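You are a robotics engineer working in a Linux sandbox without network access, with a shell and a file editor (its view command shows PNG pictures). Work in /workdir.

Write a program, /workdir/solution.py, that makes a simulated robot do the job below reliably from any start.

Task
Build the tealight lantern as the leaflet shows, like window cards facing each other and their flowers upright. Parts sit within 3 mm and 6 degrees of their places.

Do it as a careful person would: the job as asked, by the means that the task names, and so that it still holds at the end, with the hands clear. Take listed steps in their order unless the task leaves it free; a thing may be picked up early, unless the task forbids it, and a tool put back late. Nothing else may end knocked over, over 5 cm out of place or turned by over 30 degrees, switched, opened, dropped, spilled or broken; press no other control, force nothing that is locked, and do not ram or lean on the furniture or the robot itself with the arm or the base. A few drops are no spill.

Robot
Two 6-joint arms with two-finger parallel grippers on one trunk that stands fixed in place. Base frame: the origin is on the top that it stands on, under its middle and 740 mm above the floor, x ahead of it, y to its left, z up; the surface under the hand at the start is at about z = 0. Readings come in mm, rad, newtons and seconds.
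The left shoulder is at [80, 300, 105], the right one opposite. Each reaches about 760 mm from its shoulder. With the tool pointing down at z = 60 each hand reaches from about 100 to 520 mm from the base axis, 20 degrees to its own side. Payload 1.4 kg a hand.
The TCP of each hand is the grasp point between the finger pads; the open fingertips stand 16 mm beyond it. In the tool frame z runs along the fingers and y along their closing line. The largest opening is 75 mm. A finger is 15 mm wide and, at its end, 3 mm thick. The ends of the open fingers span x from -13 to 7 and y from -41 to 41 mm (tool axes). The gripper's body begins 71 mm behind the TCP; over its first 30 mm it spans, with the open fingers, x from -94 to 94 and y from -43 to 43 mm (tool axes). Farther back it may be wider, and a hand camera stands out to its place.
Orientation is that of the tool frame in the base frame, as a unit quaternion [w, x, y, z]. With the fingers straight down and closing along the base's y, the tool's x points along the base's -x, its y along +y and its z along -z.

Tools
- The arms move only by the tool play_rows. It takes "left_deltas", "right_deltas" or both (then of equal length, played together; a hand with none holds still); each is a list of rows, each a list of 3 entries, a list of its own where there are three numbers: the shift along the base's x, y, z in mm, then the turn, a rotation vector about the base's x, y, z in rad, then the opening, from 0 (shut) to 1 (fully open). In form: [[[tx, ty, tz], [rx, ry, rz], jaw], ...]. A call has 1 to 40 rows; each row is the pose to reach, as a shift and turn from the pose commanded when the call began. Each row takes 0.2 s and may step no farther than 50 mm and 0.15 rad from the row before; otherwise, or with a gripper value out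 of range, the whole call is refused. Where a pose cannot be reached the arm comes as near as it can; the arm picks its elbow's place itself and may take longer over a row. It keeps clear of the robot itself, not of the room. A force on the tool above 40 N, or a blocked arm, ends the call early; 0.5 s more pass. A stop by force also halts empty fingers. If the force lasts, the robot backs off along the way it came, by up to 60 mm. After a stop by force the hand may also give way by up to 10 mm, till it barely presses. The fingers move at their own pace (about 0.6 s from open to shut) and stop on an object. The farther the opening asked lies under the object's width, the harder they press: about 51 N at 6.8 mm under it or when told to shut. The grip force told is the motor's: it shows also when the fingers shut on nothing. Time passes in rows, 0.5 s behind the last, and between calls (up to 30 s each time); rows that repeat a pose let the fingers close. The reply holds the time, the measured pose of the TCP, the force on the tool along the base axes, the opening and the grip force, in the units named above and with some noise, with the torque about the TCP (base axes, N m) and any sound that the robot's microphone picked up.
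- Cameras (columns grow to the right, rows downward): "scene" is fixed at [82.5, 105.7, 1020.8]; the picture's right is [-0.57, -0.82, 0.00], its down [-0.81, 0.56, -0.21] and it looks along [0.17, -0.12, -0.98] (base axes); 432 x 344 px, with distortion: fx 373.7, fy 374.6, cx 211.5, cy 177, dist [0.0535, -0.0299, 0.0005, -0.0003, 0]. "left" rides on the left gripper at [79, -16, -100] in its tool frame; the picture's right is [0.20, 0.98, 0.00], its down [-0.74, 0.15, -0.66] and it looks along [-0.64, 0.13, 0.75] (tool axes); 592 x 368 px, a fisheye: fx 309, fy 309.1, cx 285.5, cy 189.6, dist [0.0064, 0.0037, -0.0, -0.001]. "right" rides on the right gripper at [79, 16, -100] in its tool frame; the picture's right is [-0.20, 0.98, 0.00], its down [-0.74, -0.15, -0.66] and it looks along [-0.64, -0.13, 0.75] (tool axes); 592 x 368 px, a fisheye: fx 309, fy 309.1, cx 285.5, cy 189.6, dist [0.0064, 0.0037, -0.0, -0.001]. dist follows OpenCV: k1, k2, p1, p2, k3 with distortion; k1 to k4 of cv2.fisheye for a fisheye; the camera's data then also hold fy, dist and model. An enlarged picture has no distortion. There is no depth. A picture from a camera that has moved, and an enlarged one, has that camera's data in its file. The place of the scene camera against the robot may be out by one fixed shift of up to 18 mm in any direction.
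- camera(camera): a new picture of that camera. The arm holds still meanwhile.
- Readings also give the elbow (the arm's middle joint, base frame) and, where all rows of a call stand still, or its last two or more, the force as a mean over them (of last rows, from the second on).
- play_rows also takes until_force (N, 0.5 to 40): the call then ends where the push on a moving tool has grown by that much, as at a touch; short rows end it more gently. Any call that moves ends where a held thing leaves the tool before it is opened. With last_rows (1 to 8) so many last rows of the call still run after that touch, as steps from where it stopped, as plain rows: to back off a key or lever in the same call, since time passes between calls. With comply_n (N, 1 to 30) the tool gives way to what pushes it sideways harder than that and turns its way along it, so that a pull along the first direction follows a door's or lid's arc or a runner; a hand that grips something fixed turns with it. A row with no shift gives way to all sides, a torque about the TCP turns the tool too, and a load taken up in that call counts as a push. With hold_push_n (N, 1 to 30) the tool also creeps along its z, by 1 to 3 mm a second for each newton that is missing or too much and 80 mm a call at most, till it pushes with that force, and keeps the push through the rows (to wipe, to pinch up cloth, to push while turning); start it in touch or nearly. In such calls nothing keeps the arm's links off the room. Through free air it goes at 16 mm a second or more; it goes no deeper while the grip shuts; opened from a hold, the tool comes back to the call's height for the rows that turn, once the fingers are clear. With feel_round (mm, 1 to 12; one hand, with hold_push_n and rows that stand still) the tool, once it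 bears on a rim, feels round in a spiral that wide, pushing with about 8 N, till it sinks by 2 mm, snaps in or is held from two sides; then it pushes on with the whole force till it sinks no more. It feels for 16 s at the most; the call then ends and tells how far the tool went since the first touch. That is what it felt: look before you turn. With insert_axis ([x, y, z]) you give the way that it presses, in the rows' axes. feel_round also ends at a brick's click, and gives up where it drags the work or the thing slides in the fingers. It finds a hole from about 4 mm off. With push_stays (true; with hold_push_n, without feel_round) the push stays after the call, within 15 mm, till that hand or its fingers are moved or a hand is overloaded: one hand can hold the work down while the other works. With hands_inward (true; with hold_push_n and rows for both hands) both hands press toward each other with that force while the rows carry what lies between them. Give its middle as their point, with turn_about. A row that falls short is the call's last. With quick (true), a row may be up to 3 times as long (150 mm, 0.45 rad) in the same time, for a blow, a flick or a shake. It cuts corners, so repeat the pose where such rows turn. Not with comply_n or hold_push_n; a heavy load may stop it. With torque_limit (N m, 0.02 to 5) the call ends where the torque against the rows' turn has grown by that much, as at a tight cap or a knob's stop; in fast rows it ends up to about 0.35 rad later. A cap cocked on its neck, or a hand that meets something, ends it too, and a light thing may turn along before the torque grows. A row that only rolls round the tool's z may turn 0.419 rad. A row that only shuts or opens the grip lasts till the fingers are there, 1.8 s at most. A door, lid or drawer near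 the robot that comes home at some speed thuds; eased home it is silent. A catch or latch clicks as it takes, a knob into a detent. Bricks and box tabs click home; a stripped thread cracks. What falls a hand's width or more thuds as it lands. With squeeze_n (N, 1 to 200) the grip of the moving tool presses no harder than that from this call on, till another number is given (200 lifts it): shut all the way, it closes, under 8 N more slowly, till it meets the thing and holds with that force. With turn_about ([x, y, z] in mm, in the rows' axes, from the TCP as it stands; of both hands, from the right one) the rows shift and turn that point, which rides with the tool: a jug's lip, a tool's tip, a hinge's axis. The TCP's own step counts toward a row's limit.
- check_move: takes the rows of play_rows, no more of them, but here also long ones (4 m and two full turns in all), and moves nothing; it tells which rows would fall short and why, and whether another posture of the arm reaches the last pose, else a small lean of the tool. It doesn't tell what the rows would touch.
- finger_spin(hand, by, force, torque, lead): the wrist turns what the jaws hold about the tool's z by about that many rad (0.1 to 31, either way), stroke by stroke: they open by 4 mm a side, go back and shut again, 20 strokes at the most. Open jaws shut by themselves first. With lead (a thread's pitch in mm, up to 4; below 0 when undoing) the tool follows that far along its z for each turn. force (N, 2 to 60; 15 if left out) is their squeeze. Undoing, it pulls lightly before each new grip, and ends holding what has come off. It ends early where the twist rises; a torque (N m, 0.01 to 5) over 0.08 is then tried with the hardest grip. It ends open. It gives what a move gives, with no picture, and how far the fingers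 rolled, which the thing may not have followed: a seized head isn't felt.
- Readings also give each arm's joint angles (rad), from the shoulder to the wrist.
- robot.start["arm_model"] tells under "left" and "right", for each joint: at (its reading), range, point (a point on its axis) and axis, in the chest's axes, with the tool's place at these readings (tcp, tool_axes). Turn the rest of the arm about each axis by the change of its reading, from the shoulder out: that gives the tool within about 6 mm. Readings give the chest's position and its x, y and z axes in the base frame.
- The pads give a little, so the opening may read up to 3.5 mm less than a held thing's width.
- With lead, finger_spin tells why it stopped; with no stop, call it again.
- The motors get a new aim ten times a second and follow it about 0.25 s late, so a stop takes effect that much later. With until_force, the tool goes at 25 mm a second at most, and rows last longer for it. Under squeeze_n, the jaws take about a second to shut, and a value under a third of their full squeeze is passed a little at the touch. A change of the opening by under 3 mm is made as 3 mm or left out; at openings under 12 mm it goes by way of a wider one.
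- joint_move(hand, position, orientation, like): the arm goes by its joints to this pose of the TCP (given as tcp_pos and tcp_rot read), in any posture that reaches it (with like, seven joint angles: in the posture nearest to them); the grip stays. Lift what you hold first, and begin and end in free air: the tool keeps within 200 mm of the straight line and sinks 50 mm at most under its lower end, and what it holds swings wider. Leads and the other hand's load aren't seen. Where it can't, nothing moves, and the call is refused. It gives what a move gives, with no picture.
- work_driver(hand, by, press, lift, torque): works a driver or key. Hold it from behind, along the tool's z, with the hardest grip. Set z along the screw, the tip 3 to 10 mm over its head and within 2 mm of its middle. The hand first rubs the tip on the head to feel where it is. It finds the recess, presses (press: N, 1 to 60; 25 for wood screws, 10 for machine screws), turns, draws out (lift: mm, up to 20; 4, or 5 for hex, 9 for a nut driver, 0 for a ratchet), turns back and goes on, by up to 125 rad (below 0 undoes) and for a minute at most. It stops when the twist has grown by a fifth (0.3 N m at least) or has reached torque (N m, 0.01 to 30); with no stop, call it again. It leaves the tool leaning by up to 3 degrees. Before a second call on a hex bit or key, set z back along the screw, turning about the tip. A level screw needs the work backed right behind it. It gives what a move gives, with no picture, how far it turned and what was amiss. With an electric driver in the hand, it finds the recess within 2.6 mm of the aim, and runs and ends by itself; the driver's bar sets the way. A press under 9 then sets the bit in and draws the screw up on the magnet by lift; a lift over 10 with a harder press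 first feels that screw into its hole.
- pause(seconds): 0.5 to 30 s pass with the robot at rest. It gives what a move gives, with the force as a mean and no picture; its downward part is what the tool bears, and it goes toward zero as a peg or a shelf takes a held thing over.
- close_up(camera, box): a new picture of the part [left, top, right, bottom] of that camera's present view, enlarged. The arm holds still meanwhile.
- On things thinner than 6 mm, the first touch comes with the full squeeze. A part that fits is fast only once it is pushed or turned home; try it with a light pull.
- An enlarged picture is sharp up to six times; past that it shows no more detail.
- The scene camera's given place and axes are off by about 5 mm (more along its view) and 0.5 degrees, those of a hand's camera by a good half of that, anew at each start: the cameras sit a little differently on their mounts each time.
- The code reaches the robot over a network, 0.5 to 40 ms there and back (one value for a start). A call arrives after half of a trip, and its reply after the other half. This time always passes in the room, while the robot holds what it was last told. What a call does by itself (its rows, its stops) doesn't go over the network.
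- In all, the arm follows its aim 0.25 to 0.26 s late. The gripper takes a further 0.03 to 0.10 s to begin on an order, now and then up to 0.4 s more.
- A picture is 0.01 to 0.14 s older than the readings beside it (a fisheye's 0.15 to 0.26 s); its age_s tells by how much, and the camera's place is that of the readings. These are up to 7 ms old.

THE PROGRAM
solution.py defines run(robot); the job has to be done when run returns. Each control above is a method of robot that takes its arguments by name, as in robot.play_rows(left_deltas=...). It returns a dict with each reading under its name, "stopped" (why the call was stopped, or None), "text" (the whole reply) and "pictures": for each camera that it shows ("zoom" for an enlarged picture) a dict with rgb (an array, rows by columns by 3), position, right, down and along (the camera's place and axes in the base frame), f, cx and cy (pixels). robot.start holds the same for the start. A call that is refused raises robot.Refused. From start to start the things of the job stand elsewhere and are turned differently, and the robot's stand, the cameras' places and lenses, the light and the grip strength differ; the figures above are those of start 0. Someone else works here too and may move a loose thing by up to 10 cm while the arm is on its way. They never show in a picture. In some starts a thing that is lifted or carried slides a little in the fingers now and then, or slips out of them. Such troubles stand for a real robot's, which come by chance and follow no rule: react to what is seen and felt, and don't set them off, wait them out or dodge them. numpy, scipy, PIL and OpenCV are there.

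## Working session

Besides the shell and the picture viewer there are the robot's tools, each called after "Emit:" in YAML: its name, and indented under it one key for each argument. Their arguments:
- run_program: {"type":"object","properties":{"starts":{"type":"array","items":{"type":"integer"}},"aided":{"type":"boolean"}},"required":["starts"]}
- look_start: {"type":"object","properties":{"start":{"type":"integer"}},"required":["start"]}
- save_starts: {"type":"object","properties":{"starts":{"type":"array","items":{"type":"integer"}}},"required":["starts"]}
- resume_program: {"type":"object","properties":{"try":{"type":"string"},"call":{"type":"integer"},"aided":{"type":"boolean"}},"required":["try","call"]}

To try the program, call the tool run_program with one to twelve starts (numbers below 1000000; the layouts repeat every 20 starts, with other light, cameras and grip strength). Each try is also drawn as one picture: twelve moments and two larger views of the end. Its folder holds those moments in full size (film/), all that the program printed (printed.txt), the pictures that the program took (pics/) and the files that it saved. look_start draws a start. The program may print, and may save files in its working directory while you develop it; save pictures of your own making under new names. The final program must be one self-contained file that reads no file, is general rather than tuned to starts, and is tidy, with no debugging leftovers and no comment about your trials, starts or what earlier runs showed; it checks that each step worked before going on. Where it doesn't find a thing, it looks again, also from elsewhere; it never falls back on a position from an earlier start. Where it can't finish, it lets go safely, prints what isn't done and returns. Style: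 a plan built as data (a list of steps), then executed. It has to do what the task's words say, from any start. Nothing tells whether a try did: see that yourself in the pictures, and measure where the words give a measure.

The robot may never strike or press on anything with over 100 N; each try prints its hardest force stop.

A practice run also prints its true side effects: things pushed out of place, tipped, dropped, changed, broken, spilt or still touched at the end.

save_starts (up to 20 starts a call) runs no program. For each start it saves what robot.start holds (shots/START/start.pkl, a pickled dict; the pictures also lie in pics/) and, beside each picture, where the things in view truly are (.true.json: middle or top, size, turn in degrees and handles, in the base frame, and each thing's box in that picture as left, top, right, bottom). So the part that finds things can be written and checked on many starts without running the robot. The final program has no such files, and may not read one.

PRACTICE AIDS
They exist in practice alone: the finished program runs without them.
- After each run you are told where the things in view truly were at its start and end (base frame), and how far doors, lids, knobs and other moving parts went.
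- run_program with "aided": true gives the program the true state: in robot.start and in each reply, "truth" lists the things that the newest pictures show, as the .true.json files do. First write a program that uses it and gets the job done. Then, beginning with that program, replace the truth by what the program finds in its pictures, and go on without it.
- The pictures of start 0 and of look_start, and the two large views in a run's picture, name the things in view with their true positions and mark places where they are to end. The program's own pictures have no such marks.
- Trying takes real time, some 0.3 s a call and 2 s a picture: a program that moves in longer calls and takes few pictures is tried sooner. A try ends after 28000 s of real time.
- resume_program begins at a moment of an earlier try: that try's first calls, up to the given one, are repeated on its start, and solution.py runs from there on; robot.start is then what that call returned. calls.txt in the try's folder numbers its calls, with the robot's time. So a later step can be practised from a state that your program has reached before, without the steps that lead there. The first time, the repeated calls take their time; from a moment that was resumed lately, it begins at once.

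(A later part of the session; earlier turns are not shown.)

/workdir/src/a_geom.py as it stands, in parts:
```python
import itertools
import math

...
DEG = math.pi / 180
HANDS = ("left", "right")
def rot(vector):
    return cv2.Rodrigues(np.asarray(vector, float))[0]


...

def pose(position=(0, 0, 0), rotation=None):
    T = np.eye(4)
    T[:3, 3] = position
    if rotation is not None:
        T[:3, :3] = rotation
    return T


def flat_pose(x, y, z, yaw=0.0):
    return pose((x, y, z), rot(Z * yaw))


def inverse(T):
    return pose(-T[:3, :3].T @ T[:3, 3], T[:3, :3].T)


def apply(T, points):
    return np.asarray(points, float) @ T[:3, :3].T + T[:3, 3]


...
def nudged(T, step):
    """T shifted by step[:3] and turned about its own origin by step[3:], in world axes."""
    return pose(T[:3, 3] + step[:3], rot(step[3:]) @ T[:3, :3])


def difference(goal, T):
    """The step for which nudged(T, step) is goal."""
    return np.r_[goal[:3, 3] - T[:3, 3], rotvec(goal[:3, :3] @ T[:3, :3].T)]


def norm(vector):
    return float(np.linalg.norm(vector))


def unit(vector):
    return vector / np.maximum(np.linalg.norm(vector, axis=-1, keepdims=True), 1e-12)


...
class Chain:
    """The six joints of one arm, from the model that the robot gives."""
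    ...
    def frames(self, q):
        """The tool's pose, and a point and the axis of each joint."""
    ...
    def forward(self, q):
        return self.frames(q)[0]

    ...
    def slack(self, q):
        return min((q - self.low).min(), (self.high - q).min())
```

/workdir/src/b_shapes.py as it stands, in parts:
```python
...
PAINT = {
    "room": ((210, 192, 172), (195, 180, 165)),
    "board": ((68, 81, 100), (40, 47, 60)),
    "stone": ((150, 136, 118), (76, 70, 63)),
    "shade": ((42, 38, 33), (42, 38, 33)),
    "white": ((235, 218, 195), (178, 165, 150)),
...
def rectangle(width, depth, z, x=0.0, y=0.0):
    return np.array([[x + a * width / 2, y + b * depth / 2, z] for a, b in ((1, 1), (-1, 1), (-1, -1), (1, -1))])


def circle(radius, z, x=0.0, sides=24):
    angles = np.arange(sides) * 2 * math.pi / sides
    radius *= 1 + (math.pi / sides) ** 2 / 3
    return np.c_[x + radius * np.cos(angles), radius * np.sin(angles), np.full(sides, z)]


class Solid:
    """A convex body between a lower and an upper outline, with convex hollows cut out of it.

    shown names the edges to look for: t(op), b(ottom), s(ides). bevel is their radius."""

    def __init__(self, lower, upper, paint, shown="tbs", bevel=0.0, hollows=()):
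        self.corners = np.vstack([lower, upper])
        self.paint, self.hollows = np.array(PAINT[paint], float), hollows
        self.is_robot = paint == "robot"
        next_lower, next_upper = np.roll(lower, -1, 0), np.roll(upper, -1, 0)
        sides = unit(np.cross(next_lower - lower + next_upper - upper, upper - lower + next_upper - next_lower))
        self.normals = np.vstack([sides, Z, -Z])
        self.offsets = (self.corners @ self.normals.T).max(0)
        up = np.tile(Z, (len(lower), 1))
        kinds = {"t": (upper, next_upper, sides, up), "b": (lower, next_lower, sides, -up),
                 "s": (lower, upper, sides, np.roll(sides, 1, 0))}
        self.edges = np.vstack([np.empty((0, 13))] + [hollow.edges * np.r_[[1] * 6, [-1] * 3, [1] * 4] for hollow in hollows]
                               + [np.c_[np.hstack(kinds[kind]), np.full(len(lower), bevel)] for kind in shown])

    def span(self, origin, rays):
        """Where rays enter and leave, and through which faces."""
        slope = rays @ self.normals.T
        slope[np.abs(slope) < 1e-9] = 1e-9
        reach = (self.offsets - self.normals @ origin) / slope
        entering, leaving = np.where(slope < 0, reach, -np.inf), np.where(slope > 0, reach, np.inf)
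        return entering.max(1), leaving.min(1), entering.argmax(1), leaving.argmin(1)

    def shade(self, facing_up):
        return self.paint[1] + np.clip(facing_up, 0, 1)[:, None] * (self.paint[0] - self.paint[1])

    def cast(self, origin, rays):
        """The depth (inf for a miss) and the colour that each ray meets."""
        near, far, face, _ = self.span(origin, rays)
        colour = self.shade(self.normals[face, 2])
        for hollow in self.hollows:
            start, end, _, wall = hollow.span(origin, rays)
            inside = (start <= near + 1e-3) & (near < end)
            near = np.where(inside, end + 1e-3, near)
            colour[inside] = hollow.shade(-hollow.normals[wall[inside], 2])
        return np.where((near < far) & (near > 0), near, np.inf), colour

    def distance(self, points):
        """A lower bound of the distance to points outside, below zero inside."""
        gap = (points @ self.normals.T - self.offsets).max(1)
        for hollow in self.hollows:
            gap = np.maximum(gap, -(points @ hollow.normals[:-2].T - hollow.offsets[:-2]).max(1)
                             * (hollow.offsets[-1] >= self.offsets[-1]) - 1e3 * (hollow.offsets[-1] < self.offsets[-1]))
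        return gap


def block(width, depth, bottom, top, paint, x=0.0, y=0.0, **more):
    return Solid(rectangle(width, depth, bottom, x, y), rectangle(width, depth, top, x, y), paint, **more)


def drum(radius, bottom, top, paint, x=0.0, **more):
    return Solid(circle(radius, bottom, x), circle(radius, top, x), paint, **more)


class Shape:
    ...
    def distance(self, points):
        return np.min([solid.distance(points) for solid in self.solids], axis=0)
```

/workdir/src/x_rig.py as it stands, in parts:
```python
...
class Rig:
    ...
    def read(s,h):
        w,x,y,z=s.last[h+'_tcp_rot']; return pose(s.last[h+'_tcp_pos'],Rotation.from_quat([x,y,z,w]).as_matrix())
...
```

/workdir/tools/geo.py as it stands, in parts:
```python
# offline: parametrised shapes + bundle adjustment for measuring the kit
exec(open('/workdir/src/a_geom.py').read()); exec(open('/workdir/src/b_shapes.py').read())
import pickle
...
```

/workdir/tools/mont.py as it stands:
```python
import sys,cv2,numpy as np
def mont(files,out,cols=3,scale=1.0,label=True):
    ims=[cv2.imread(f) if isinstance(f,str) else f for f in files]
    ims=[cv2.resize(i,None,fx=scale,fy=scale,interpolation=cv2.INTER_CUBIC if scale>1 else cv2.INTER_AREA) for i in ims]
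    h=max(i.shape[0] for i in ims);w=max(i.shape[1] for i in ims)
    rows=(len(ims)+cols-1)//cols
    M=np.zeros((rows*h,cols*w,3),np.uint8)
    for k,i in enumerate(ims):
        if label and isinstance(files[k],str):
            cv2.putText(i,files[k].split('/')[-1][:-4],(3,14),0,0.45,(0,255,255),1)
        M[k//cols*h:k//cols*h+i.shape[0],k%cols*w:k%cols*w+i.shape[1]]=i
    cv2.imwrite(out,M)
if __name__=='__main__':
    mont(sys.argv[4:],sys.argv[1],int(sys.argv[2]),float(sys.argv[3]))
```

View /workdir/pics/m.png

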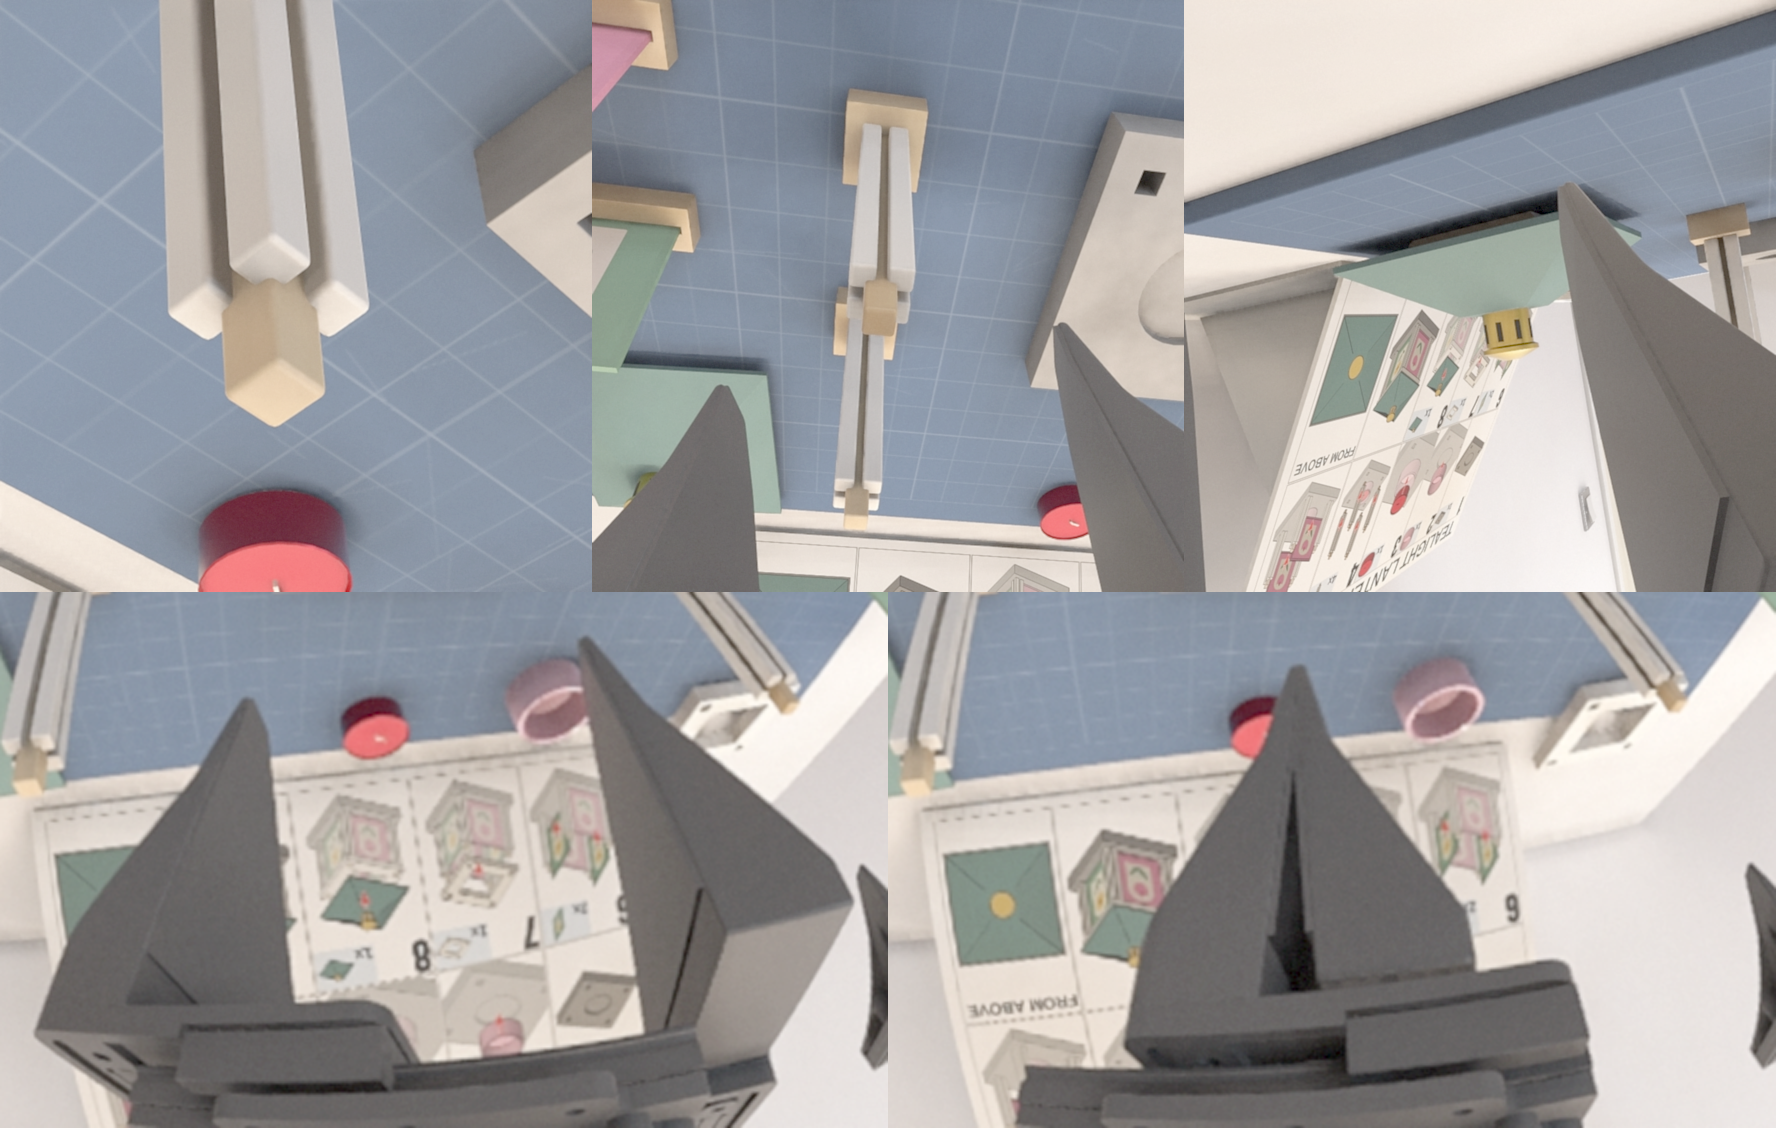

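```bash
cd /workdir && python - <<'E'
import re
s=open('src/b_shapes.py').read()
a=s.index('class Solid:'); b=s.index('    def span(')
s=s[:a]+'''class Solid:
    """A convex body between a lower and an upper outline, with convex hollows cut out of it.

    shown names the edges to look for: t(op), b(ottom), s(ides); bevel is their radius. An edge is a row of
    its two ends, the normals of its two faces, its bevel, and whether it begins a line of its own."""

    def __init__(self, lower, upper, paint, shown="tbs", bevel=0.0, hollows=()):
        self.corners = np.vstack([lower, upper])
        self.paint, self.hollows = np.array(PAINT[paint], float), hollows
        next_lower, next_upper = np.roll(lower, -1, 0), np.roll(upper, -1, 0)
        sides = unit(np.cross(next_lower - lower + next_upper - upper, upper - lower + next_upper - next_lower))
        self.normals = np.vstack([sides, Z, -Z])
        self.offsets = (self.corners @ self.normals.T).max(0)
        count = len(lower)
        up = np.tile(Z, (count, 1))
        kinds = {"t": (upper, next_upper, sides, up), "b": (lower, next_lower, sides, -up),
                 "s": (lower, upper, sides, np.roll(sides, 1, 0))}
        edges = [np.c_[np.hstack(kinds[kind]), np.full(count, bevel), (np.arange(count) == 0) | (count == 4) | (kind == "s")]
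                 for kind in shown]
        inside_out = np.r_[[1] * 6, [-1] * 3, [1] * 5]
        self.edges = np.vstack([np.empty((0, 14))] + edges + [hollow.edges * inside_out for hollow in hollows])

'''+s[b:]
a=s.index('        for hollow in self.hollows:\n            gap'); b=s.index('        return gap')
s=s[:a]+'''        for hollow in self.hollows:
            gap = np.maximum(gap, -(points @ hollow.normals[:-2].T - hollow.offsets[:-2]).max(1))
'''+s[b:]
open('src/b_shapes.py','w').write(s)
E
cat > src/c_kit.py <<'E'

CORNERS = ((1, 1), (-1, 1), (-1, -1), (1, -1))
BOARD_TOP, BASE_HEIGHT, RECESS_FLOOR, HOLDER_FLOOR = 8.0, 20.0, 16.0, 4.0
PITCH, TENON, POST_LENGTH, CARD_HEIGHT, CARD_WIDTH = 42.0, 12.0, 120.0, 94.0, 75.0
BASE_ON_BOARD = pose((-35, 0, BOARD_TOP))
POST_STANDS = [(-35 + 40 * a, 140 * b) for a, b in CORNERS]
CARD_STANDS = [(-67.5 + 32.5 * a, 255 * b) for a, b in CORNERS]
STAND_FLOOR, STAND_TOP = 10.0, 22.0

SHAPES = {
    "board": Shape(block(320, 780, 0, BOARD_TOP, "board"),
                   *[block(28, 28, BOARD_TOP, STAND_TOP, "wood", *place, bevel=0.3) for place in POST_STANDS],
                   *[block(18, 84, BOARD_TOP, STAND_TOP, "wood", *place, bevel=0.3) for place in CARD_STANDS]),
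    "base": Shape(block(116, 116, 0, BASE_HEIGHT, "stone", hollows=[
        drum(26, RECESS_FLOOR, BASE_HEIGHT, "stone", shown="t"),
        *[block(8.7, 8.7, 6, BASE_HEIGHT, "shade", a * PITCH, b * PITCH, shown="t") for a, b in CORNERS]])),
    "holder": Shape(drum(24.9, 0, 26, "rose", hollows=[drum(21.7, HOLDER_FLOOR, 26, "rose inside", shown="t")])),
    "tealight": Shape(drum(18.5, 0, 16, "cherry")),
    "post": Shape(block(8, 8, 0, TENON, "wood", bevel=0.7, shown="bs"),
                  block(8, 8, TENON, POST_LENGTH - TENON, "groove", shown=""),
                  block(8, 8, POST_LENGTH - TENON, POST_LENGTH, "wood", bevel=0.7, shown="ts"),
                  *[block(6.5, 6.5, TENON, POST_LENGTH - TENON, "white", a * 4.75, b * 4.75, bevel=0.7) for a, b in CORNERS]),
    "tulip card": Shape(block(2, CARD_WIDTH, 0, CARD_HEIGHT, "tulip")),
    "daisy card": Shape(block(2, CARD_WIDTH, 0, CARD_HEIGHT, "daisy")),
    "frame": Shape(block(104, 104, 1, 13, "cream", hollows=[
        block(62, 62, 1, 13, "cream", shown="tb"),
        *[block(9.3, 9.3, 1, 13, "shade", a * PITCH, b * PITCH, shown="t") for a, b in CORNERS]])),
    "roof": Shape(block(112, 112, 8, 11.2, "green", shown="t"),
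                  Solid(rectangle(112, 112, 11.2), rectangle(28, 28, 38.6), "green", shown="s"),
                  drum(11.2, 38.6, 57, "brass", shown="bs"),
                  Solid(circle(12.8, 57), circle(2, 61), "brass", shown="bs"),
                  block(60, 60, 0, 8, "groove", shown="")),
}


def finger(side, opening, sections):
    """A finger as a row of solids between its cross-sections: (z, back x, front x, inner y, outer y)."""
    outlines = [rectangle(front - back, outer - inner, z, (back + front) / 2, side * (opening + inner + outer) / 2)
                for z, back, front, inner, outer in sections]
    return [Solid(lower, upper, "robot", shown="st" if upper is outlines[-1] else "s")
            for lower, upper in zip(outlines, outlines[1:])]


FINGER = ((-34, -50, 6, 1, 17), (-6, -19, 6, 0, 7), (8, -7, 6, 0, 4), (16, -3, 5, 0, 2.5))


def gripper_shape(opening, sections=FINGER):
    return Shape(*finger(1, opening, sections), *finger(-1, opening, sections),
                 *[Solid(rectangle(102, 24, -55, -44, side * (opening / 2 + 12)), rectangle(58, 18, -34, -22, side * (opening / 2 + 9)),
                         "robot", shown="") for side in (1, -1)],
                 block(104, max(90, opening + 50), -90, -54, "robot", -44, shown=""),
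                 block(60, 60, -200, -90, "robot", -44, shown=""),
                 block(100, 50, -135, -108, "robot", 40, shown=""))

E
cat > src/d_belief.py <<'E'

# ---------------------------------------------------------------- what is known, and how well

class Belief:
    """All small unknowns (errors of the arms, places of the things) as one Gaussian. It is also the fixed ground."""

    pose = np.eye(4)

    def __init__(self):
        self.mean, self.cov = np.zeros(0), np.zeros((0, 0))

    def jacobian(self, point):
        return np.zeros((6, len(self.mean)))

    def learn(self, link, reference, seen, information, pull=0.0):
        """Take in that link lies at the pose seen, given that reference is where it is now believed to be."""
        relative, prior = inverse(reference.pose) @ seen, self.mean
        for _ in range(2):
            T = link.pose
            G = link.jacobian(T[:3, 3]) - reference.jacobian(T[:3, 3])
            gain = self.cov @ G.T @ np.linalg.inv(np.eye(6) + information @ G @ self.cov @ G.T)
            error = difference(reference.pose @ relative, T) + G @ (self.mean - prior)
            self.mean = prior + gain @ (information @ error + pull)
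        self.cov = self.cov - gain @ information @ G @ self.cov
        self.cov = (self.cov + self.cov.T) / 2

    def doubt(self, link, reference, point):
        """The covariance of link's pose against reference, about a point."""
        G = link.jacobian(point) - reference.jacobian(point)
        return G @ self.cov @ G.T


class Unknown:
    """Six entries of the belief."""

    def __init__(self, belief, sigma=0.0, mean=0.0):
        self.belief, self.index = belief, len(belief.mean) + np.arange(6)
        belief.mean = np.r_[belief.mean, np.zeros(6) + mean]
        belief.cov = np.pad(belief.cov, (0, 6))
        self.loosen(sigma)

    @property
    def value(self):
        return self.belief.mean[self.index]

    def loosen(self, sigma):
        self.belief.cov[self.index, self.index] += np.square(sigma)

    def forget(self, sigma, which=np.ones(6, bool)):
        index = self.index[which]
        self.belief.mean[index] = self.belief.cov[index] = self.belief.cov[:, index] = 0.0
        self.loosen(np.multiply(sigma, which))


class Link:
    """A pose that hangs on a parent, known but for a small step about a pivot."""

    def __init__(self, belief, parent, local, sigma, pivot=None):
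        self.error = Unknown(belief)
        self.attach(parent, local, sigma, pivot)

    def attach(self, parent, local, sigma, pivot=None):
        self.parent, self.pivot = parent, local if pivot is None else pivot
        self.rest = inverse(self.pivot) @ local
        self.error.forget(sigma)

    @property
    def local(self):
        step = self.error.value
        return self.pivot @ pose(step[:3], rot(step[3:])) @ self.rest

    @property
    def pose(self):
        return self.parent.pose @ self.local

    def jacobian(self, point):
        """How the belief's entries shift a point that rides on this link, and turn it."""
        G, pivot = self.parent.jacobian(point), self.parent.pose @ self.pivot
        shift, turn = self.error.index[:3], self.error.index[3:]
        G[:3, shift] = G[3:, turn] = pivot[:3, :3]
        G[:3, turn] = np.cross(pivot[:3, :3].T, point - apply(pivot, self.error.value[:3])).T
        return G


class Body(Link):
    """A thing with a shape. play is how far it may have moved unseen; share is how much of it the last look found."""

    def __init__(self, belief, name, shape):
        super().__init__(belief, belief, np.eye(4), 0.0)
        self.name, self.shape = name, shape
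        self.known, self.play, self.share = False, np.zeros(6), 0.0

    def put(self, parent, local, sigma=0.0, play=np.zeros(6), pivot=None):
        self.attach(parent, local, sigma, pivot)
        self.known, self.play = True, np.array(play)

    @property
    def middle(self):
        return apply(self.pose, self.shape.middle)


class Tool:
    """Where a hand truly is: its joints as read, with their offsets, sag and backlash, on a stand that is a little off."""

    MASSES = np.array([1.47, 0.98, 0.47, 0.4, 0.6])
    SLOP = np.array([1.5, 0.8, 0.8, 0.8, 1.2, 1.5]) * 1e-3

    def __init__(self, belief, chain):
        self.chain = chain
        self.stand = Link(belief, belief, np.eye(4), (7, 7, 7, 0.008, 0.02, 0.005), pose(chain.points[0]))
        self.offset = Unknown(belief, 0.03)
        self.sag = Unknown(belief, np.array([0, 1, 1, 2, 4, 4]) * 1e-3, np.array([0, 0.5, 1, 4, 8, 4]) * 1e-3)
        self.backlash = Unknown(belief, 1e-3, np.array([2.5, 0.6, 0.6, 0.6, 1.5, 2]) * 1e-3)
        self.slop = Unknown(belief, self.SLOP)
        self.read = self.load = self.side = np.zeros(6)

    def set_reading(self, read, moved):
        """Note new joint angles, and for each joint the way it moved last (0 if it stayed)."""
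        self.read, self.side = read, np.where(moved, moved, self.side)
        self.slop.forget(self.SLOP, moved != 0)
        T, points, axes = self.chain.frames(read)
        centres = np.vstack([(points[1:4] + points[2:5]) / 2, points[5], apply(T, (-44, 0, -90))])
        self.load = np.array([np.cross(self.MASSES[max(j - 1, 0):] @ (centres[max(j - 1, 0):] - points[j]), -Z) @ axes[j]
                              for j in range(6)]) * 9.81e-3

    @property
    def joints(self):
        return self.read + self.offset.value + self.sag.value * self.load - self.backlash.value * self.side + self.slop.value

    @property
    def pose(self):
        return self.pose_at(self.joints)

    def pose_at(self, joints):
        return self.stand.pose @ self.chain.forward(joints)

    def solve(self, goal, seed=None, margin=0.0):
        """The true joint angles for a true pose, or None if the motors would come too near their ends."""
        joints = self.chain.solve(inverse(self.stand.pose) @ goal, seed, -1.0)
        return joints if joints is not None and self.chain.slack(joints - self.offset.value) >= margin else None

    def motion(self, point):
        """How each joint shifts a point that rides on the tool, and turns it."""
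        stand, (_, points, axes) = self.stand.pose, self.chain.frames(self.joints)
        axes = axes @ stand[:3, :3].T
        return np.vstack([np.cross(axes, point - apply(stand, points)).T, axes.T])

    def jacobian(self, point):
        G, J = self.stand.jacobian(point), self.motion(point)
        for unknown, factor in ((self.offset, 1), (self.slop, 1), (self.sag, self.load), (self.backlash, -self.side)):
            G[:, unknown.index] = J * factor
        return G

E
cat > src/e_sight.py <<'E'

# ---------------------------------------------------------------- seeing

OPPONENT = np.array([[1 / 3, 1 / 3, 1 / 3], [0.9, 0, -0.9], [-0.65, 1.3, -0.65]]).T
Marks = namedtuple("Marks", "points pixels normals contrast lines")
Match = namedtuple("Match", "pose information pull score share")


class Picture:
    """A fisheye or pinhole picture, in brightness and two opponent colours."""

    def __init__(self, data):
        self.size = np.array(data["rgb"].shape[1::-1])
        self.focal = np.array([data["f"], data.get("fy", data["f"])])
        self.centre = np.array([data["cx"], data["cy"]]) - 0.5
        self.fisheye = data["dist"] if data.get("model") == "fisheye" else None
        axes = np.array([data["right"], data["down"], data["along"]]).T
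        self.place = pose(data["position"], Rotation.from_matrix(axes).as_matrix())
        self.colours = cv2.GaussianBlur((data["rgb"] @ OPPONENT).astype(np.float32), (0, 0), 0.7)

    def bend(self, angle):
        return angle * (1 + sum(k * angle ** (2 * i + 2) for i, k in enumerate(self.fisheye)))

    def project(self, points):
        if self.fisheye is None:
            return points[:, :2] / np.maximum(points[:, 2:], 1e-3) * self.focal + self.centre
        radius = np.hypot(points[:, 0], points[:, 1]) + 1e-9
        scale = self.bend(np.minimum(np.arctan2(radius, points[:, 2]), 1.5)) / radius
        return points[:, :2] * scale[:, None] * self.focal + self.centre

    def rays(self, pixels):
        flat = (pixels - self.centre) / self.focal
        if self.fisheye is None:
            return unit(np.c_[flat, np.ones(len(flat))])
        angle = radius = np.hypot(*flat.T) + 1e-9
        for _ in range(4):
            angle = angle * radius / self.bend(angle)
        return np.c_[flat * (np.sin(angle) / radius)[:, None], np.cos(angle)]

    def holds(self, pixels):
        return ((pixels > 3) & (pixels < self.size - 4)).all(1)

    def sample(self, pixels):
        return cv2.remap(self.colours, pixels.astype(np.float32), None, cv2.INTER_LINEAR, borderMode=cv2.BORDER_REPLICATE)

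    def steps(self, marks, reach):
        """Colour steps across each mark, pixel by pixel: their exact offsets, and how like the expected step they are."""
        offsets = np.arange(-reach - 2, reach + 3)
        across = marks.pixels[:, None] + offsets[:, None] * marks.normals[:, None]
        along = (marks.normals[:, ::-1] * (1, -1))[:, None]
        profile = sum(self.sample(across + k * along) for k in (-1.5, 0, 1.5)) / 3
        change = profile[:, 2:] - profile[:, :-2]
        wanted = (change * unit(marks.contrast)[:, None]).sum(2)
        before, here, after = wanted[:, :-2], wanted[:, 1:-1], wanted[:, 2:]
        strength = np.clip((here - 3) / (0.25 * np.linalg.norm(marks.contrast, axis=1, keepdims=True)), 0, 1)
        likeness = np.clip((here / (np.linalg.norm(change[:, 1:-1], axis=2) + 1e-6) - 0.3) / 0.4, 0, 1)
        fraction = np.clip(0.5 * (before - after) / np.minimum(before - 2 * here + after, -1e-6), -0.5, 0.5)
        glare = 0.23 * np.tanh(marks.contrast[:, :1] / 40)
        return offsets[2:-2] + fraction + glare, strength * likeness * ((here > before) & (here >= after))


def cast(scene, origin, rays):
    """The depth and the colour that rays meet in a scene of (shape, pose)."""
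    depth, colour = np.full(len(rays), np.inf), np.tile(np.array(PAINT["room"][0], float), (len(rays), 1))
    for shape, T in scene:
        start, ways = (origin - T[:3, 3]) @ T[:3, :3], rays @ T[:3, :3]
        near, far, _, _ = shape.bounds.span(start, ways)
        some = np.nonzero((near < far) & (far > 0) & (near < depth))[0]
        for solid in shape.solids if len(some) else ():
            hit, paint = solid.cast(start, ways[some])
            nearer = hit < depth[some]
            depth[some[nearer]], colour[some[nearer]] = hit[nearer], paint[nearer]
    return depth, colour


def outline(picture, camera, shape, T, others):
    """Marks along the edges of a shape that should show in a picture, with the colour step expected across each."""
    M = inverse(camera) @ T
    eye, edges = inverse(M)[:3, 3], shape.edges
    starts, spans = edges[:, :3], edges[:, 3:6] - edges[:, :3]
    towards = eye - starts - spans / 2
    fronts = np.c_[(edges[:, 6:9] * towards).sum(1), (edges[:, 9:12] * towards).sum(1)] > 0
    lengths = np.linalg.norm(np.cross(spans, towards), axis=1) / (towards ** 2).sum(1) * picture.focal[0]
    counts = np.ceil(np.minimum(lengths / 4, 1.5 * np.sqrt(lengths))).astype(int) * fronts.any(1)
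    edge = np.repeat(np.arange(len(edges)), counts)
    corners = starts[edge] + np.concatenate([(np.arange(n) + 0.5) / max(n, 1) for n in counts])[:, None] * spans[edge]
    inside = picture.holds(picture.project(apply(M, corners)))
    edge, corners = edge[inside], corners[inside]

    ways, outward = unit(spans[edge]), edges[edge, 6:9] + edges[edge, 9:12]
    grazing = unit(np.cross(ways, eye - corners))
    grazing *= np.sign((grazing * outward).sum(1))[:, None]
    points = corners + edges[edge, 12:13] * (np.where(fronts[edge].all(1)[:, None], unit(outward), grazing) - outward)
    pixels = picture.project(apply(M, points))
    normals = unit(picture.project(apply(M, points + 0.1 * ways)) - pixels)[:, ::-1] * (-1, 1)

    sharp = picture.project(apply(M, corners))
    rays = picture.rays(np.vstack([sharp, sharp - 1.8 * normals, sharp + 1.8 * normals])) @ camera[:3, :3].T
    depth, colour = cast([(shape, T)] + others, camera[:3, 3], rays)
    _, before, after = np.split(colour, 3)
    contrast = (after - before) @ OPPONENT
    shown = (depth[:len(edge)] > np.linalg.norm(corners - eye, axis=1) - 1.0) & (np.linalg.norm(contrast, axis=1) > 22)
    lines = np.cumsum(edges[:, 13]).astype(int)[edge]
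    return Marks(apply(T, points[shown]), pixels[shown], normals[shown], contrast[shown], lines[shown])


def mark_jacobian(picture, camera, marks, origin):
    """How a step of the body about origin moves each mark across its edge, in pixels."""
    seen = apply(inverse(camera), marks.points)
    slope = np.transpose([((picture.project(seen + 0.01 * axis) - marks.pixels) * marks.normals).sum(1) / 0.01
                          for axis in camera[:3, :3]])
    return np.c_[slope, np.cross(marks.points - origin, slope)]


def search_step(J, quality, doubt, chance):
    """The step, within the doubt, that puts most marks on colour steps (cross-entropy search)."""
    reach, rows = quality.shape[1] // 2, np.arange(len(J))
    root = np.linalg.cholesky(doubt)
    mean, cov = np.zeros(6), 1.5 * np.eye(6)
    for _ in range(8):
        tries = mean + chance.standard_normal((300, 6)) @ np.linalg.cholesky(cov).T
        moves = tries @ (J @ root).T
        blur = max(1.0, 0.35 * np.median(moves.std(0)))
        merit = np.minimum(cv2.GaussianBlur(quality, (0, 1), blur, borderType=cv2.BORDER_CONSTANT) * blur * 2.5, 1)
        merit[:, [0, -1]] = 0
        score = merit[rows, np.clip(np.rint(moves).astype(int) + reach, 0, 2 * reach)].mean(1) - 0.002 * (tries ** 2).sum(1)
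        best = tries[np.argsort(-score)[:30]]
        mean, cov = best.mean(0), 0.7 * (best - mean).T @ (best - mean) / len(best) + 0.2 * cov
    return root @ mean


def evidence(J, offsets, weights, lines):
    """The information in the marks' offsets, where the marks of one line share an error."""
    rows, weights = np.c_[J, offsets], weights / 0.6 ** 2
    member = (lines == np.unique(lines)[:, None]).astype(float)
    shared = 0.2 ** 2 + 0.1 ** 2 * (member @ (J[:, :3] ** 2).sum(1)) / member.sum(1)
    sums = member @ (rows * weights[:, None])
    total = rows.T @ (rows * weights[:, None]) - sums.T @ (sums / (member @ weights + 1 / shared)[:, None])
    return total[:6, :6], total[:6, 6]


def match_shape(picture, camera, shape, expected, doubt, others):
    """Fit a shape's edges to a picture, near an expected pose. None if too little of it is in view."""
    doubt = doubt + np.diag([1e-4] * 3 + [1e-8] * 3)
    firmness, chance = np.linalg.inv(doubt), np.random.default_rng(0)
    T, leeway, found = expected, doubt, None
    for _ in range(4):
        marks = outline(picture, camera, shape, T, others)
        if len(marks.lines) < 12:
            return None
        J = mark_jacobian(picture, camera, marks, T[:3, 3])
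        spread = np.percentile(np.sqrt(((J @ leeway) * J).sum(1)), 90)
        offsets, quality = picture.steps(marks, int(min(4 + 3 * spread, 90)))
        step = search_step(J, quality, leeway, chance) if spread > 1.2 else np.zeros(6)
        rows = np.arange(len(J))
        tolerance = np.hypot(0.8, 0.2 * np.linalg.norm(J[:, :3], axis=1))[:, None]
        for widening in (2.0, 1.5, 1.2, 1.0):
            weights = quality * np.exp(-0.5 * ((offsets - (J @ step)[:, None]) / (tolerance * widening)) ** 2)
            best = weights.argmax(1)
            information, pull = evidence(J, offsets[rows, best], weights[rows, best], marks.lines)
            step = np.linalg.solve(information + firmness, pull + firmness @ difference(expected, T))
        score = np.minimum(2 * weights[rows, best], 1).sum()
        found = Match(T, information, pull, score, score / len(rows))
        moved = np.percentile(np.abs(J @ step), 90)
        if moved < 1.5:
            break
        T, leeway = nudged(T, step), leeway * min(0.3 * moved / spread, 0.5) ** 2
    return found


def edge_field(colours, contrast):
    """At each pixel, the direction of a colour step like the contrast, as long as 1 where it is clear."""
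    slopes = np.stack([cv2.Sobel(colours, cv2.CV_32F, *order, scale=1 / 8) for order in ((1, 0), (0, 1))], axis=2)
    field = (slopes * unit(contrast)[:, :, None]).sum(3)
    size = np.linalg.norm(field, axis=2)
    likeness = np.clip((size / (np.linalg.norm(slopes, axis=(2, 3)) + 1e-6) - 0.4) / 0.4, 0, 1)
    strength = np.clip(size / (0.15 * np.linalg.norm(contrast, axis=2) + 1), 0, 1)
    return (unit(field) * (likeness * strength)[:, :, None]).astype(np.float32)


def likely_places(picture, camera, shape, floor, reach, turns, backdrop):
    """Poses, within reach (x, y) of the pose floor, at which the picture shows an outline like the shape's top."""
    top, cell = shape.solids[0], 2.0
    level = top.corners[:, 2].max()

    def grid(half_x, half_y):
        x, y = np.meshgrid(np.arange(-half_x, half_x + 1, cell), np.arange(-half_y, half_y + 1, cell))
        return np.c_[x.ravel(), y.ravel(), np.full(x.size, level)], x.shape

    rim = 2 * math.ceil(shape.radius / 2) + 4
    points, size = grid(reach[0] + rim, reach[1] + rim)
    points = apply(floor, points)
    pixels = picture.project(apply(inverse(camera), points))
    behind = backdrop(camera[:3, 3], unit(points - camera[:3, 3]))
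    field = edge_field(picture.sample(pixels.reshape(*size, 2)), ((top.paint[0] - behind) @ OPPONENT).reshape(*size, 3))
    field *= picture.holds(pixels).reshape(*size, 1)

    points, size = grid(rim, rim)
    scores = []
    for turn in turns:
        filled = np.clip(0.5 - top.distance(points @ rot(Z * turn) - Z * 1.5) / cell, 0, 1).reshape(size).astype(np.float32)
        template = np.dstack(np.gradient(cv2.GaussianBlur(filled, (0, 0), 1.0))[::-1])
        scores.append(cv2.matchTemplate(field, template, cv2.TM_CCORR) / np.linalg.norm(template, axis=2).sum())
    score, turn = np.max(scores, axis=0), np.argmax(scores, axis=0)
    places = []
    while len(places) < 4 and score.max() > 0.15:
        row, column = np.unravel_index(score.argmax(), score.shape)
        places.append(floor @ flat_pose(column * cell - reach[0], row * cell - reach[1], 0, turns[turn[row, column]]))
        cv2.circle(score, (int(column), int(row)), 8, 0.0, -1)
    return places

E
sed -i 's/^import math$/import math\nfrom collections import namedtuple/' src/a_geom.py; head -8 src/a_geom.py
```

```text
import itertools
import math
from collections import namedtuple

import cv2
import numpy as np
from scipy.spatial.transform import Rotation
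```

```bash
cd /workdir && export OMP_NUM_THREADS=1 OPENBLAS_NUM_THREADS=1 && cat > tools/common.py <<'E'
import glob,pickle,sys,time,json,os
sys.path.insert(0,'/workdir/tools')
for _f in sorted(glob.glob('/workdir/src/[a-w]_*.py')): exec(compile(open(_f).read(),_f,'exec'))
from mont import mont
np.set_printoptions(precision=2,suppress=True,linewidth=200)
NAMES={'lantern base':'base','frosted holder':'holder','cherry tealight':'tealight','grooved post':'post','tulip window card':'tulip card','daisy window card':'daisy card','square frame':'frame','lantern roof':'roof','blue project board':'board'}
def truthposes(tr): return [[NAMES[t['name']],flat_pose(*t['centre'][:2],t['foot_top_z'][0],(t['yaw']+90)*DEG)] for t in tr if t['name'] in NAMES]
def dots(im,px,good,sc=1):
    for (u,v),k in zip((px+.5)*sc-.5,good): cv2.circle(im,(int(u*16),int(v*16)),14,(0,255,0) if k else (0,0,255),-1,cv2.LINE_AA,4)
MR=np.array([1,1,1,1e3,1e3,1e3])
E
cat > tools/fing.py <<'E'
exec(open('/workdir/tools/common.py').read())
groups=[]
for s in range(20):
    st=pickle.load(open(f'/workdir/shots/{s}/start.pkl','rb'))
    for h in HANDS:
        if s==0:
            ch=Chain(st['arm_model'][h],pose((0,0,105))); globals()['M'+h]=inverse(ch.forward(np.array(st[h+'_joint angles'])[ch.used]))@Picture(st['pictures'][h]).place
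            globals()['M'+h][:3,3]=(78.8,-16.2 if h=='left' else 16.2,-100.1)
        groups.append([globals()['M'+h],np.eye(4),[(st['pictures'][h],75)]])
L=pickle.load(open('/workdir/runs/005_start10/log.pkl','rb')); ps=[]
for n,k,r,c in L:
    op=r.get('right_opening',globals().get('op'))
    if k.get('camera')=='right': ps.append((list(r['pictures'].values())[0],op))
groups.append([Mright,np.eye(4),ps]); print([o for _,o in ps])
for g in groups: g[2]=[(Picture(p),o,p['rgb']) for p,o in g[2]]
F=np.array(FINGER,float); F0=F.copy(); sig=np.array([2,2,2,.004,.004,.004])
for it,(W,sg) in enumerate([(20,10),(16,6),(12,4),(10,3),(8,2),(6,2),(6,1.5),(6,1.5),(6,1.5)]):
    nf=4*len(F); n=nf+6*len(groups); H=np.zeros((n,n)); b=np.zeros(n); ims=[]; rs=[]
    for gi,g in enumerate(groups):
        C=g[0]@g[1]
        for pic,op,rgb in g[2]:
            sh=gripper_shape(op,F); m=outline(pic,C,sh,np.eye(4),[])
            if len(m.lines)<5: continue
            J=mark_jacobian(pic,C,m,C[:3,3]); o,q=pic.steps(m,W); k_=pic.focal[0]/309
            w=q*np.exp(-.5*(o/sg/k_)**2); k=w.argmax(1); i=np.arange(len(k)); w=w[i,k]; r=o[i,k]
            A=np.zeros((len(w),n)); A[:,nf+6*gi:nf+6*gi+6]=-J@np.kron(np.eye(2),C[:3,:3])
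            P=m.points; side=np.sign(P[:,1]+1e-9); y=np.abs(P[:,1])-op/2
            wz=np.array([np.interp(P[:,2],F[:,0],np.eye(len(F))[j]) for j in range(len(F))]).T; sec=wz@F
            back=np.abs(P[:,0]-sec[:,1])<.01; front=np.abs(P[:,0]-sec[:,2])<.01; inn=np.abs(y-sec[:,3])<.01; out=np.abs(y-sec[:,4])<.01
            A[:,:nf]=(wz[:,:,None]*np.c_[J[:,0]*back,J[:,0]*front,J[:,1]*side*inn,J[:,1]*side*out][:,None,:]).reshape(len(w),-1)
            ww=w/k_**2*(.05 if op>20 else .3)
            H+=A.T@(A*ww[:,None]); b+=A.T@(ww*r); rs+=list(r[w>.1]/k_)
            im=rgb[:,:,::-1].copy(); dots(im,m.pixels,w>.3); ims.append(im)
        s=slice(nf+6*gi,nf+6*gi+6); H[s,s]+=np.diag(sig**-2); b[s]-=difference(g[1],np.eye(4))/sig**2
    sf=np.tile([8,1,1,4.],len(F)); H[:nf,:nf]+=np.diag(sf**-2); b[:nf]+=(F0-F)[:,1:].ravel()/sf**2
    x=np.linalg.solve(H,b); F[:,1:]+=x[:nf].reshape(-1,4)
    for gi,g in enumerate(groups): d=x[nf+6*gi:][:6]; g[1]=g[1]@pose(d[:3],rot(d[3:]))
    print(it,len(rs),np.std(rs))
print(F); D=np.array([difference(g[0]@g[1],g[0])*MR for g in groups]); print(D[:40:2].mean(0),D[1:40:2].mean(0),D.std(0))
mont([ims[0],ims[3],ims[-3],ims[-4],ims[46],ims[49]],'/workdir/pics/m.png',2)
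E
python tools/fing.py
```

```text
[75.0, 75.0, 75.0, 75.0, 75.0, 75.0, 75.0, 75.0, 75.0, 75.0, 75.0, 75.0, 75.0, 75.0, 75.0, 75.0, 0.0, 0.0, 0.0, 74.7, 74.7]
0 5991 4.966716693538475
1 6214 1.4337587780775667
2 6226 0.9532216432488168
3 6196 0.7863455010325401
4 6106 0.6203543188392289
5 6098 0.6037427449852021
6 6073 0.5731411885971476
7 6077 0.5802092983370992
8 6096 0.5810264313332208
[[-34.   -47.12   7.29   1.32  15.21]
 [ -6.   -23.16   6.58  -0.22   5.37]
 [  8.   -10.21   7.05  -0.79   3.33]
 [ 16.    -4.     5.99  -0.36   2.19]]
[-0.18  0.02  0.34  0.07  0.06 -0.02] [-0.39 -0.16  0.8  -0.07  0.11 -0.01] [1.95 1.65 1.64 0.81 0.83 0.76]
```

View /workdir/pics/m.png

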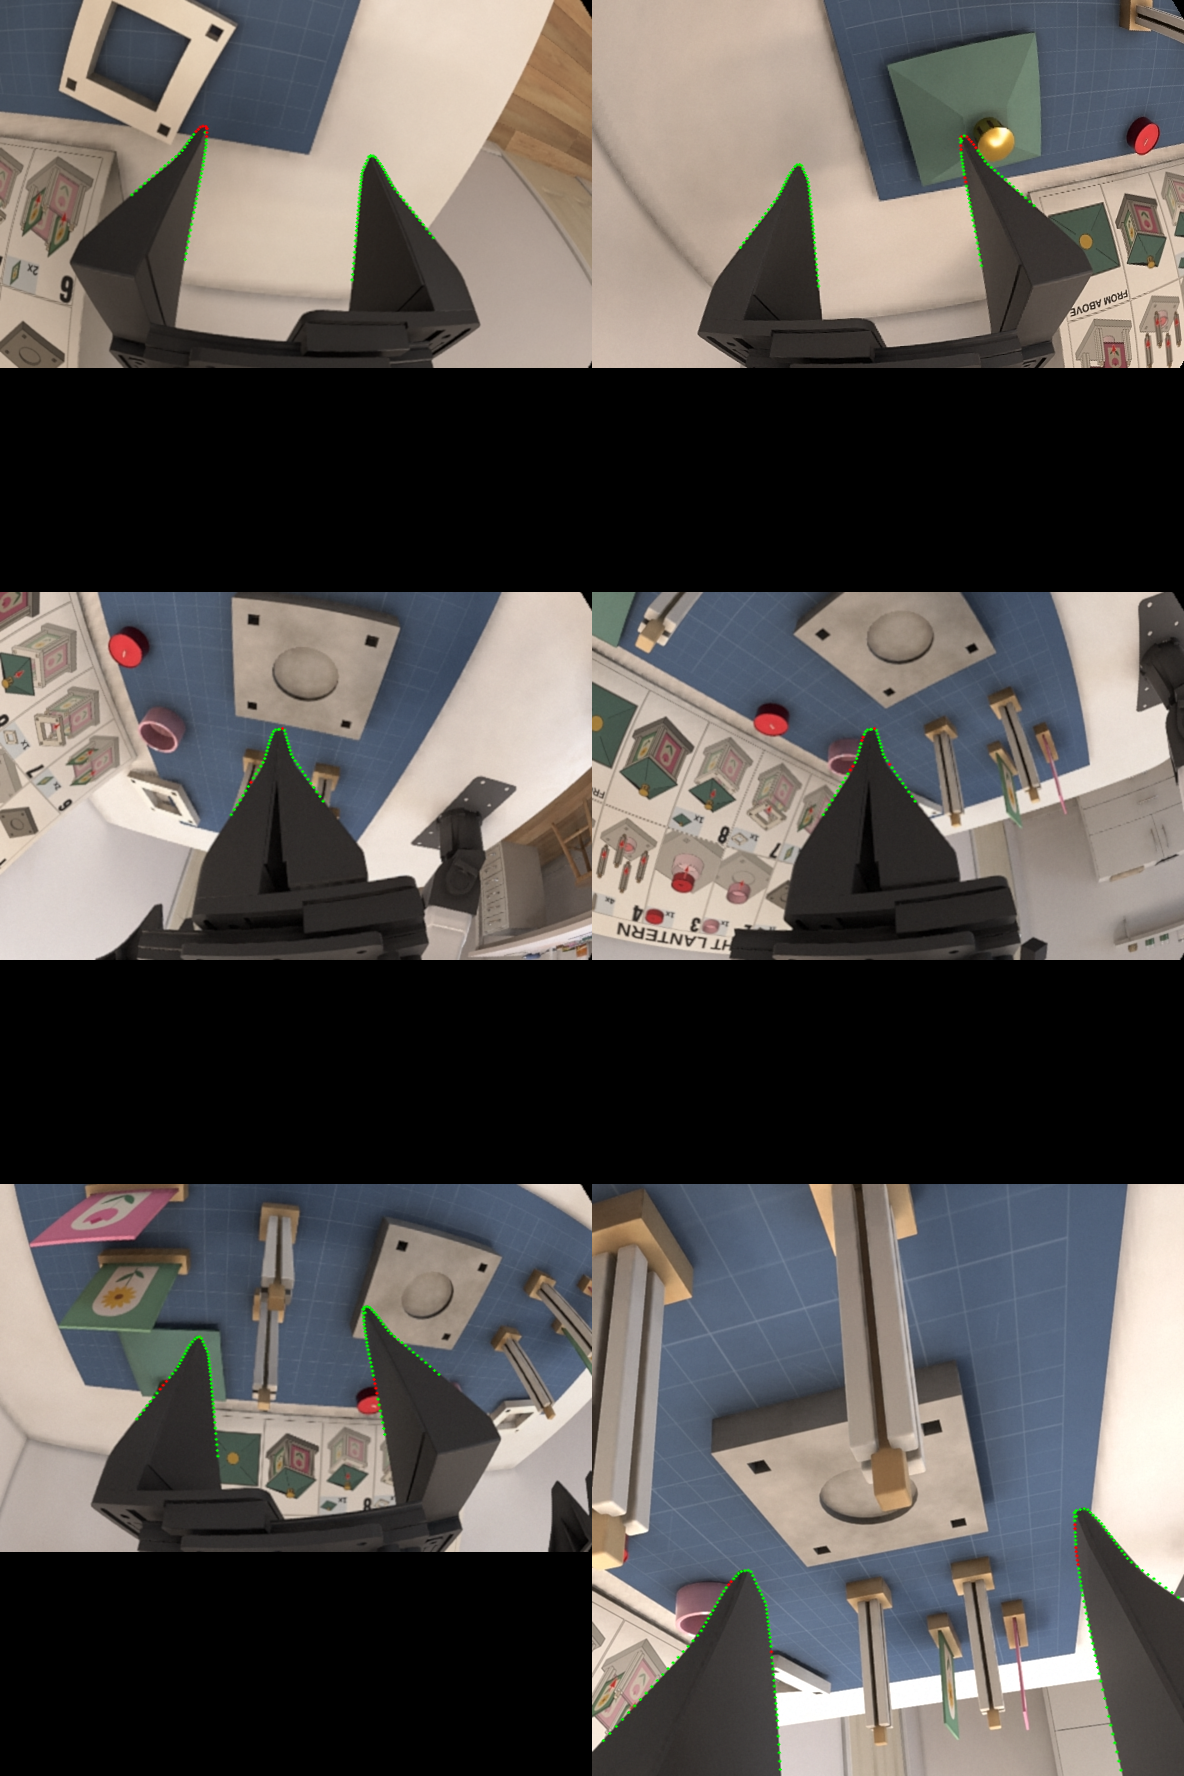

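```bash
cd /workdir && export OMP_NUM_THREADS=1 OPENBLAS_NUM_THREADS=1 && sed -i 's/^FINGER = .*/FINGER = ((-34, -47, 7.3, 1.3, 15.2), (-6, -23, 6.6, -0.2, 5.4), (8, -10.2, 7, -0.6, 3.3), (16, -4, 6, -0.3, 2.2))/' src/c_kit.py && python - <<'E'
exec(open('/workdir/tools/common.py').read())
for s in range(20):
    th={}
    for c in('scene','left','right'):
        for t in json.load(open(f'shots/{s}/pics/000_{c}.true.json'))['things']: th[t['name']]=t
    b=th['blue project board']; B=flat_pose(*b['centre'][:2],0,(b['yaw']+90)*DEG)
    f=lambda n:tuple(int(v) for v in apply(inverse(B),th[n]['centre'])[:2]) if n in th else None
    print(s,b['centre'][:2],'leaf',f('leaflet'),'H',f('frosted holder'),'T',f('cherry tealight'),'F',f('square frame'),th.get('square frame',{}).get('tilt'),'R',f('lantern roof'),th.get('lantern roof',{}).get('tilt'),[(n,f(n) if 'centre' in t else t,t.get('size')) for n,t in th.items() if n not in NAMES and n!='leaflet'])
E
```

```text
0 [295.0, -57.0] leaf (288, 12) H (90, -94) T (114, -16) F (93, 247) 0 R (93, -256) 0 []
1 [350.0, 76.0] leaf (284, -26) H (84, 125) T (131, -104) F (82, 282) 0 R (81, -297) 0 []
2 [361.0, -50.0] leaf (273, 0) H (109, 28) T (128, 121) F (67, 251) 0 R (95, -225) 0 []
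3 [305.0, 74.0] leaf (279, -24) H (87, -47) T (76, -131) F (48, 223) 0 R (83, -307) 0 []
4 [296.0, 38.0] leaf (283, 92) H (108, 83) T (84, -35) F (84, 243) 0 R (74, -291) 0 []
5 [350.0, -57.0] leaf (284, 52) H (67, 124) T (110, -113) F (84, 314) 0 R (86, -287) 0 []
6 [351.0, 53.0] leaf (281, 52) H (129, 86) T (-7, 93) F (74, 318) 0 R (91, -330) 0 []
7 [349.0, 22.0] leaf (284, -26) H (77, -23) T (24, 196) F (145, 300) 0 R (95, -298) 0 []
8 [299.0, 41.0] leaf (284, 18) H (97, 113) T (85, 41) F (93, 255) 0 R (87, -318) 0 [('black project board', (179, 15), [780.0, 320.0, 8.0])]
9 [301.0, -36.0] leaf (283, -14) H (106, 0) T (131, -84) F (70, 327) 0 R (58, -243) 0 []
10 [347.0, 111.0] leaf (285, -9) H (115, 104) T (131, 0) F (165, 289) 7 R (83, -331) 0 []
11 [348.0, 99.0] leaf (288, -39) H (123, -123) T (114, -18) F (50, 238) 0 R (86, -285) 0 []
12 [303.0, 47.0] leaf (277, 1) H (113, 7) T (87, -124) F (96, 224) 0 R (88, -293) 0 [('giftbox left inner wall', (-169, 193), None), ('matchbox', (-184, 288), [53.0, 36.0, 16.0])]
13 [344.0, -96.0] leaf (281, 66) H (72, 41) T (74, -105) F (100, 282) 0 R (136, -305) 0 []
14 [342.0, -49.0] leaf (291, 4) H (129, 116) T (139, -13) F (71, 311) 0 R (67, -285) 0 []
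15 [309.0, -44.0] leaf (275, -6) H (102, 8) T (77, -183) F (94, 225) 0 R (82, -322) 0 []
16 [307.0, 46.0] leaf (277, 12) H (77, -2) T (60, -108) F (83, 246) 0 R (79, -300) 0 []
17 [296.0, 35.0] leaf (282, 86) H (71, -184) T (75, -62) F (91, 329) 0 R (123, -315) 0 []
18 [295.0, -32.0] leaf (283, -8) H (132, 133) T (112, -146) F (114, 306) 0 R (61, -266) 0 []
19 [345.0, -66.0] leaf (291, -32) H (119, 91) T (136, -11) F (59, 322) 0 R (95, -314) 0 []
```

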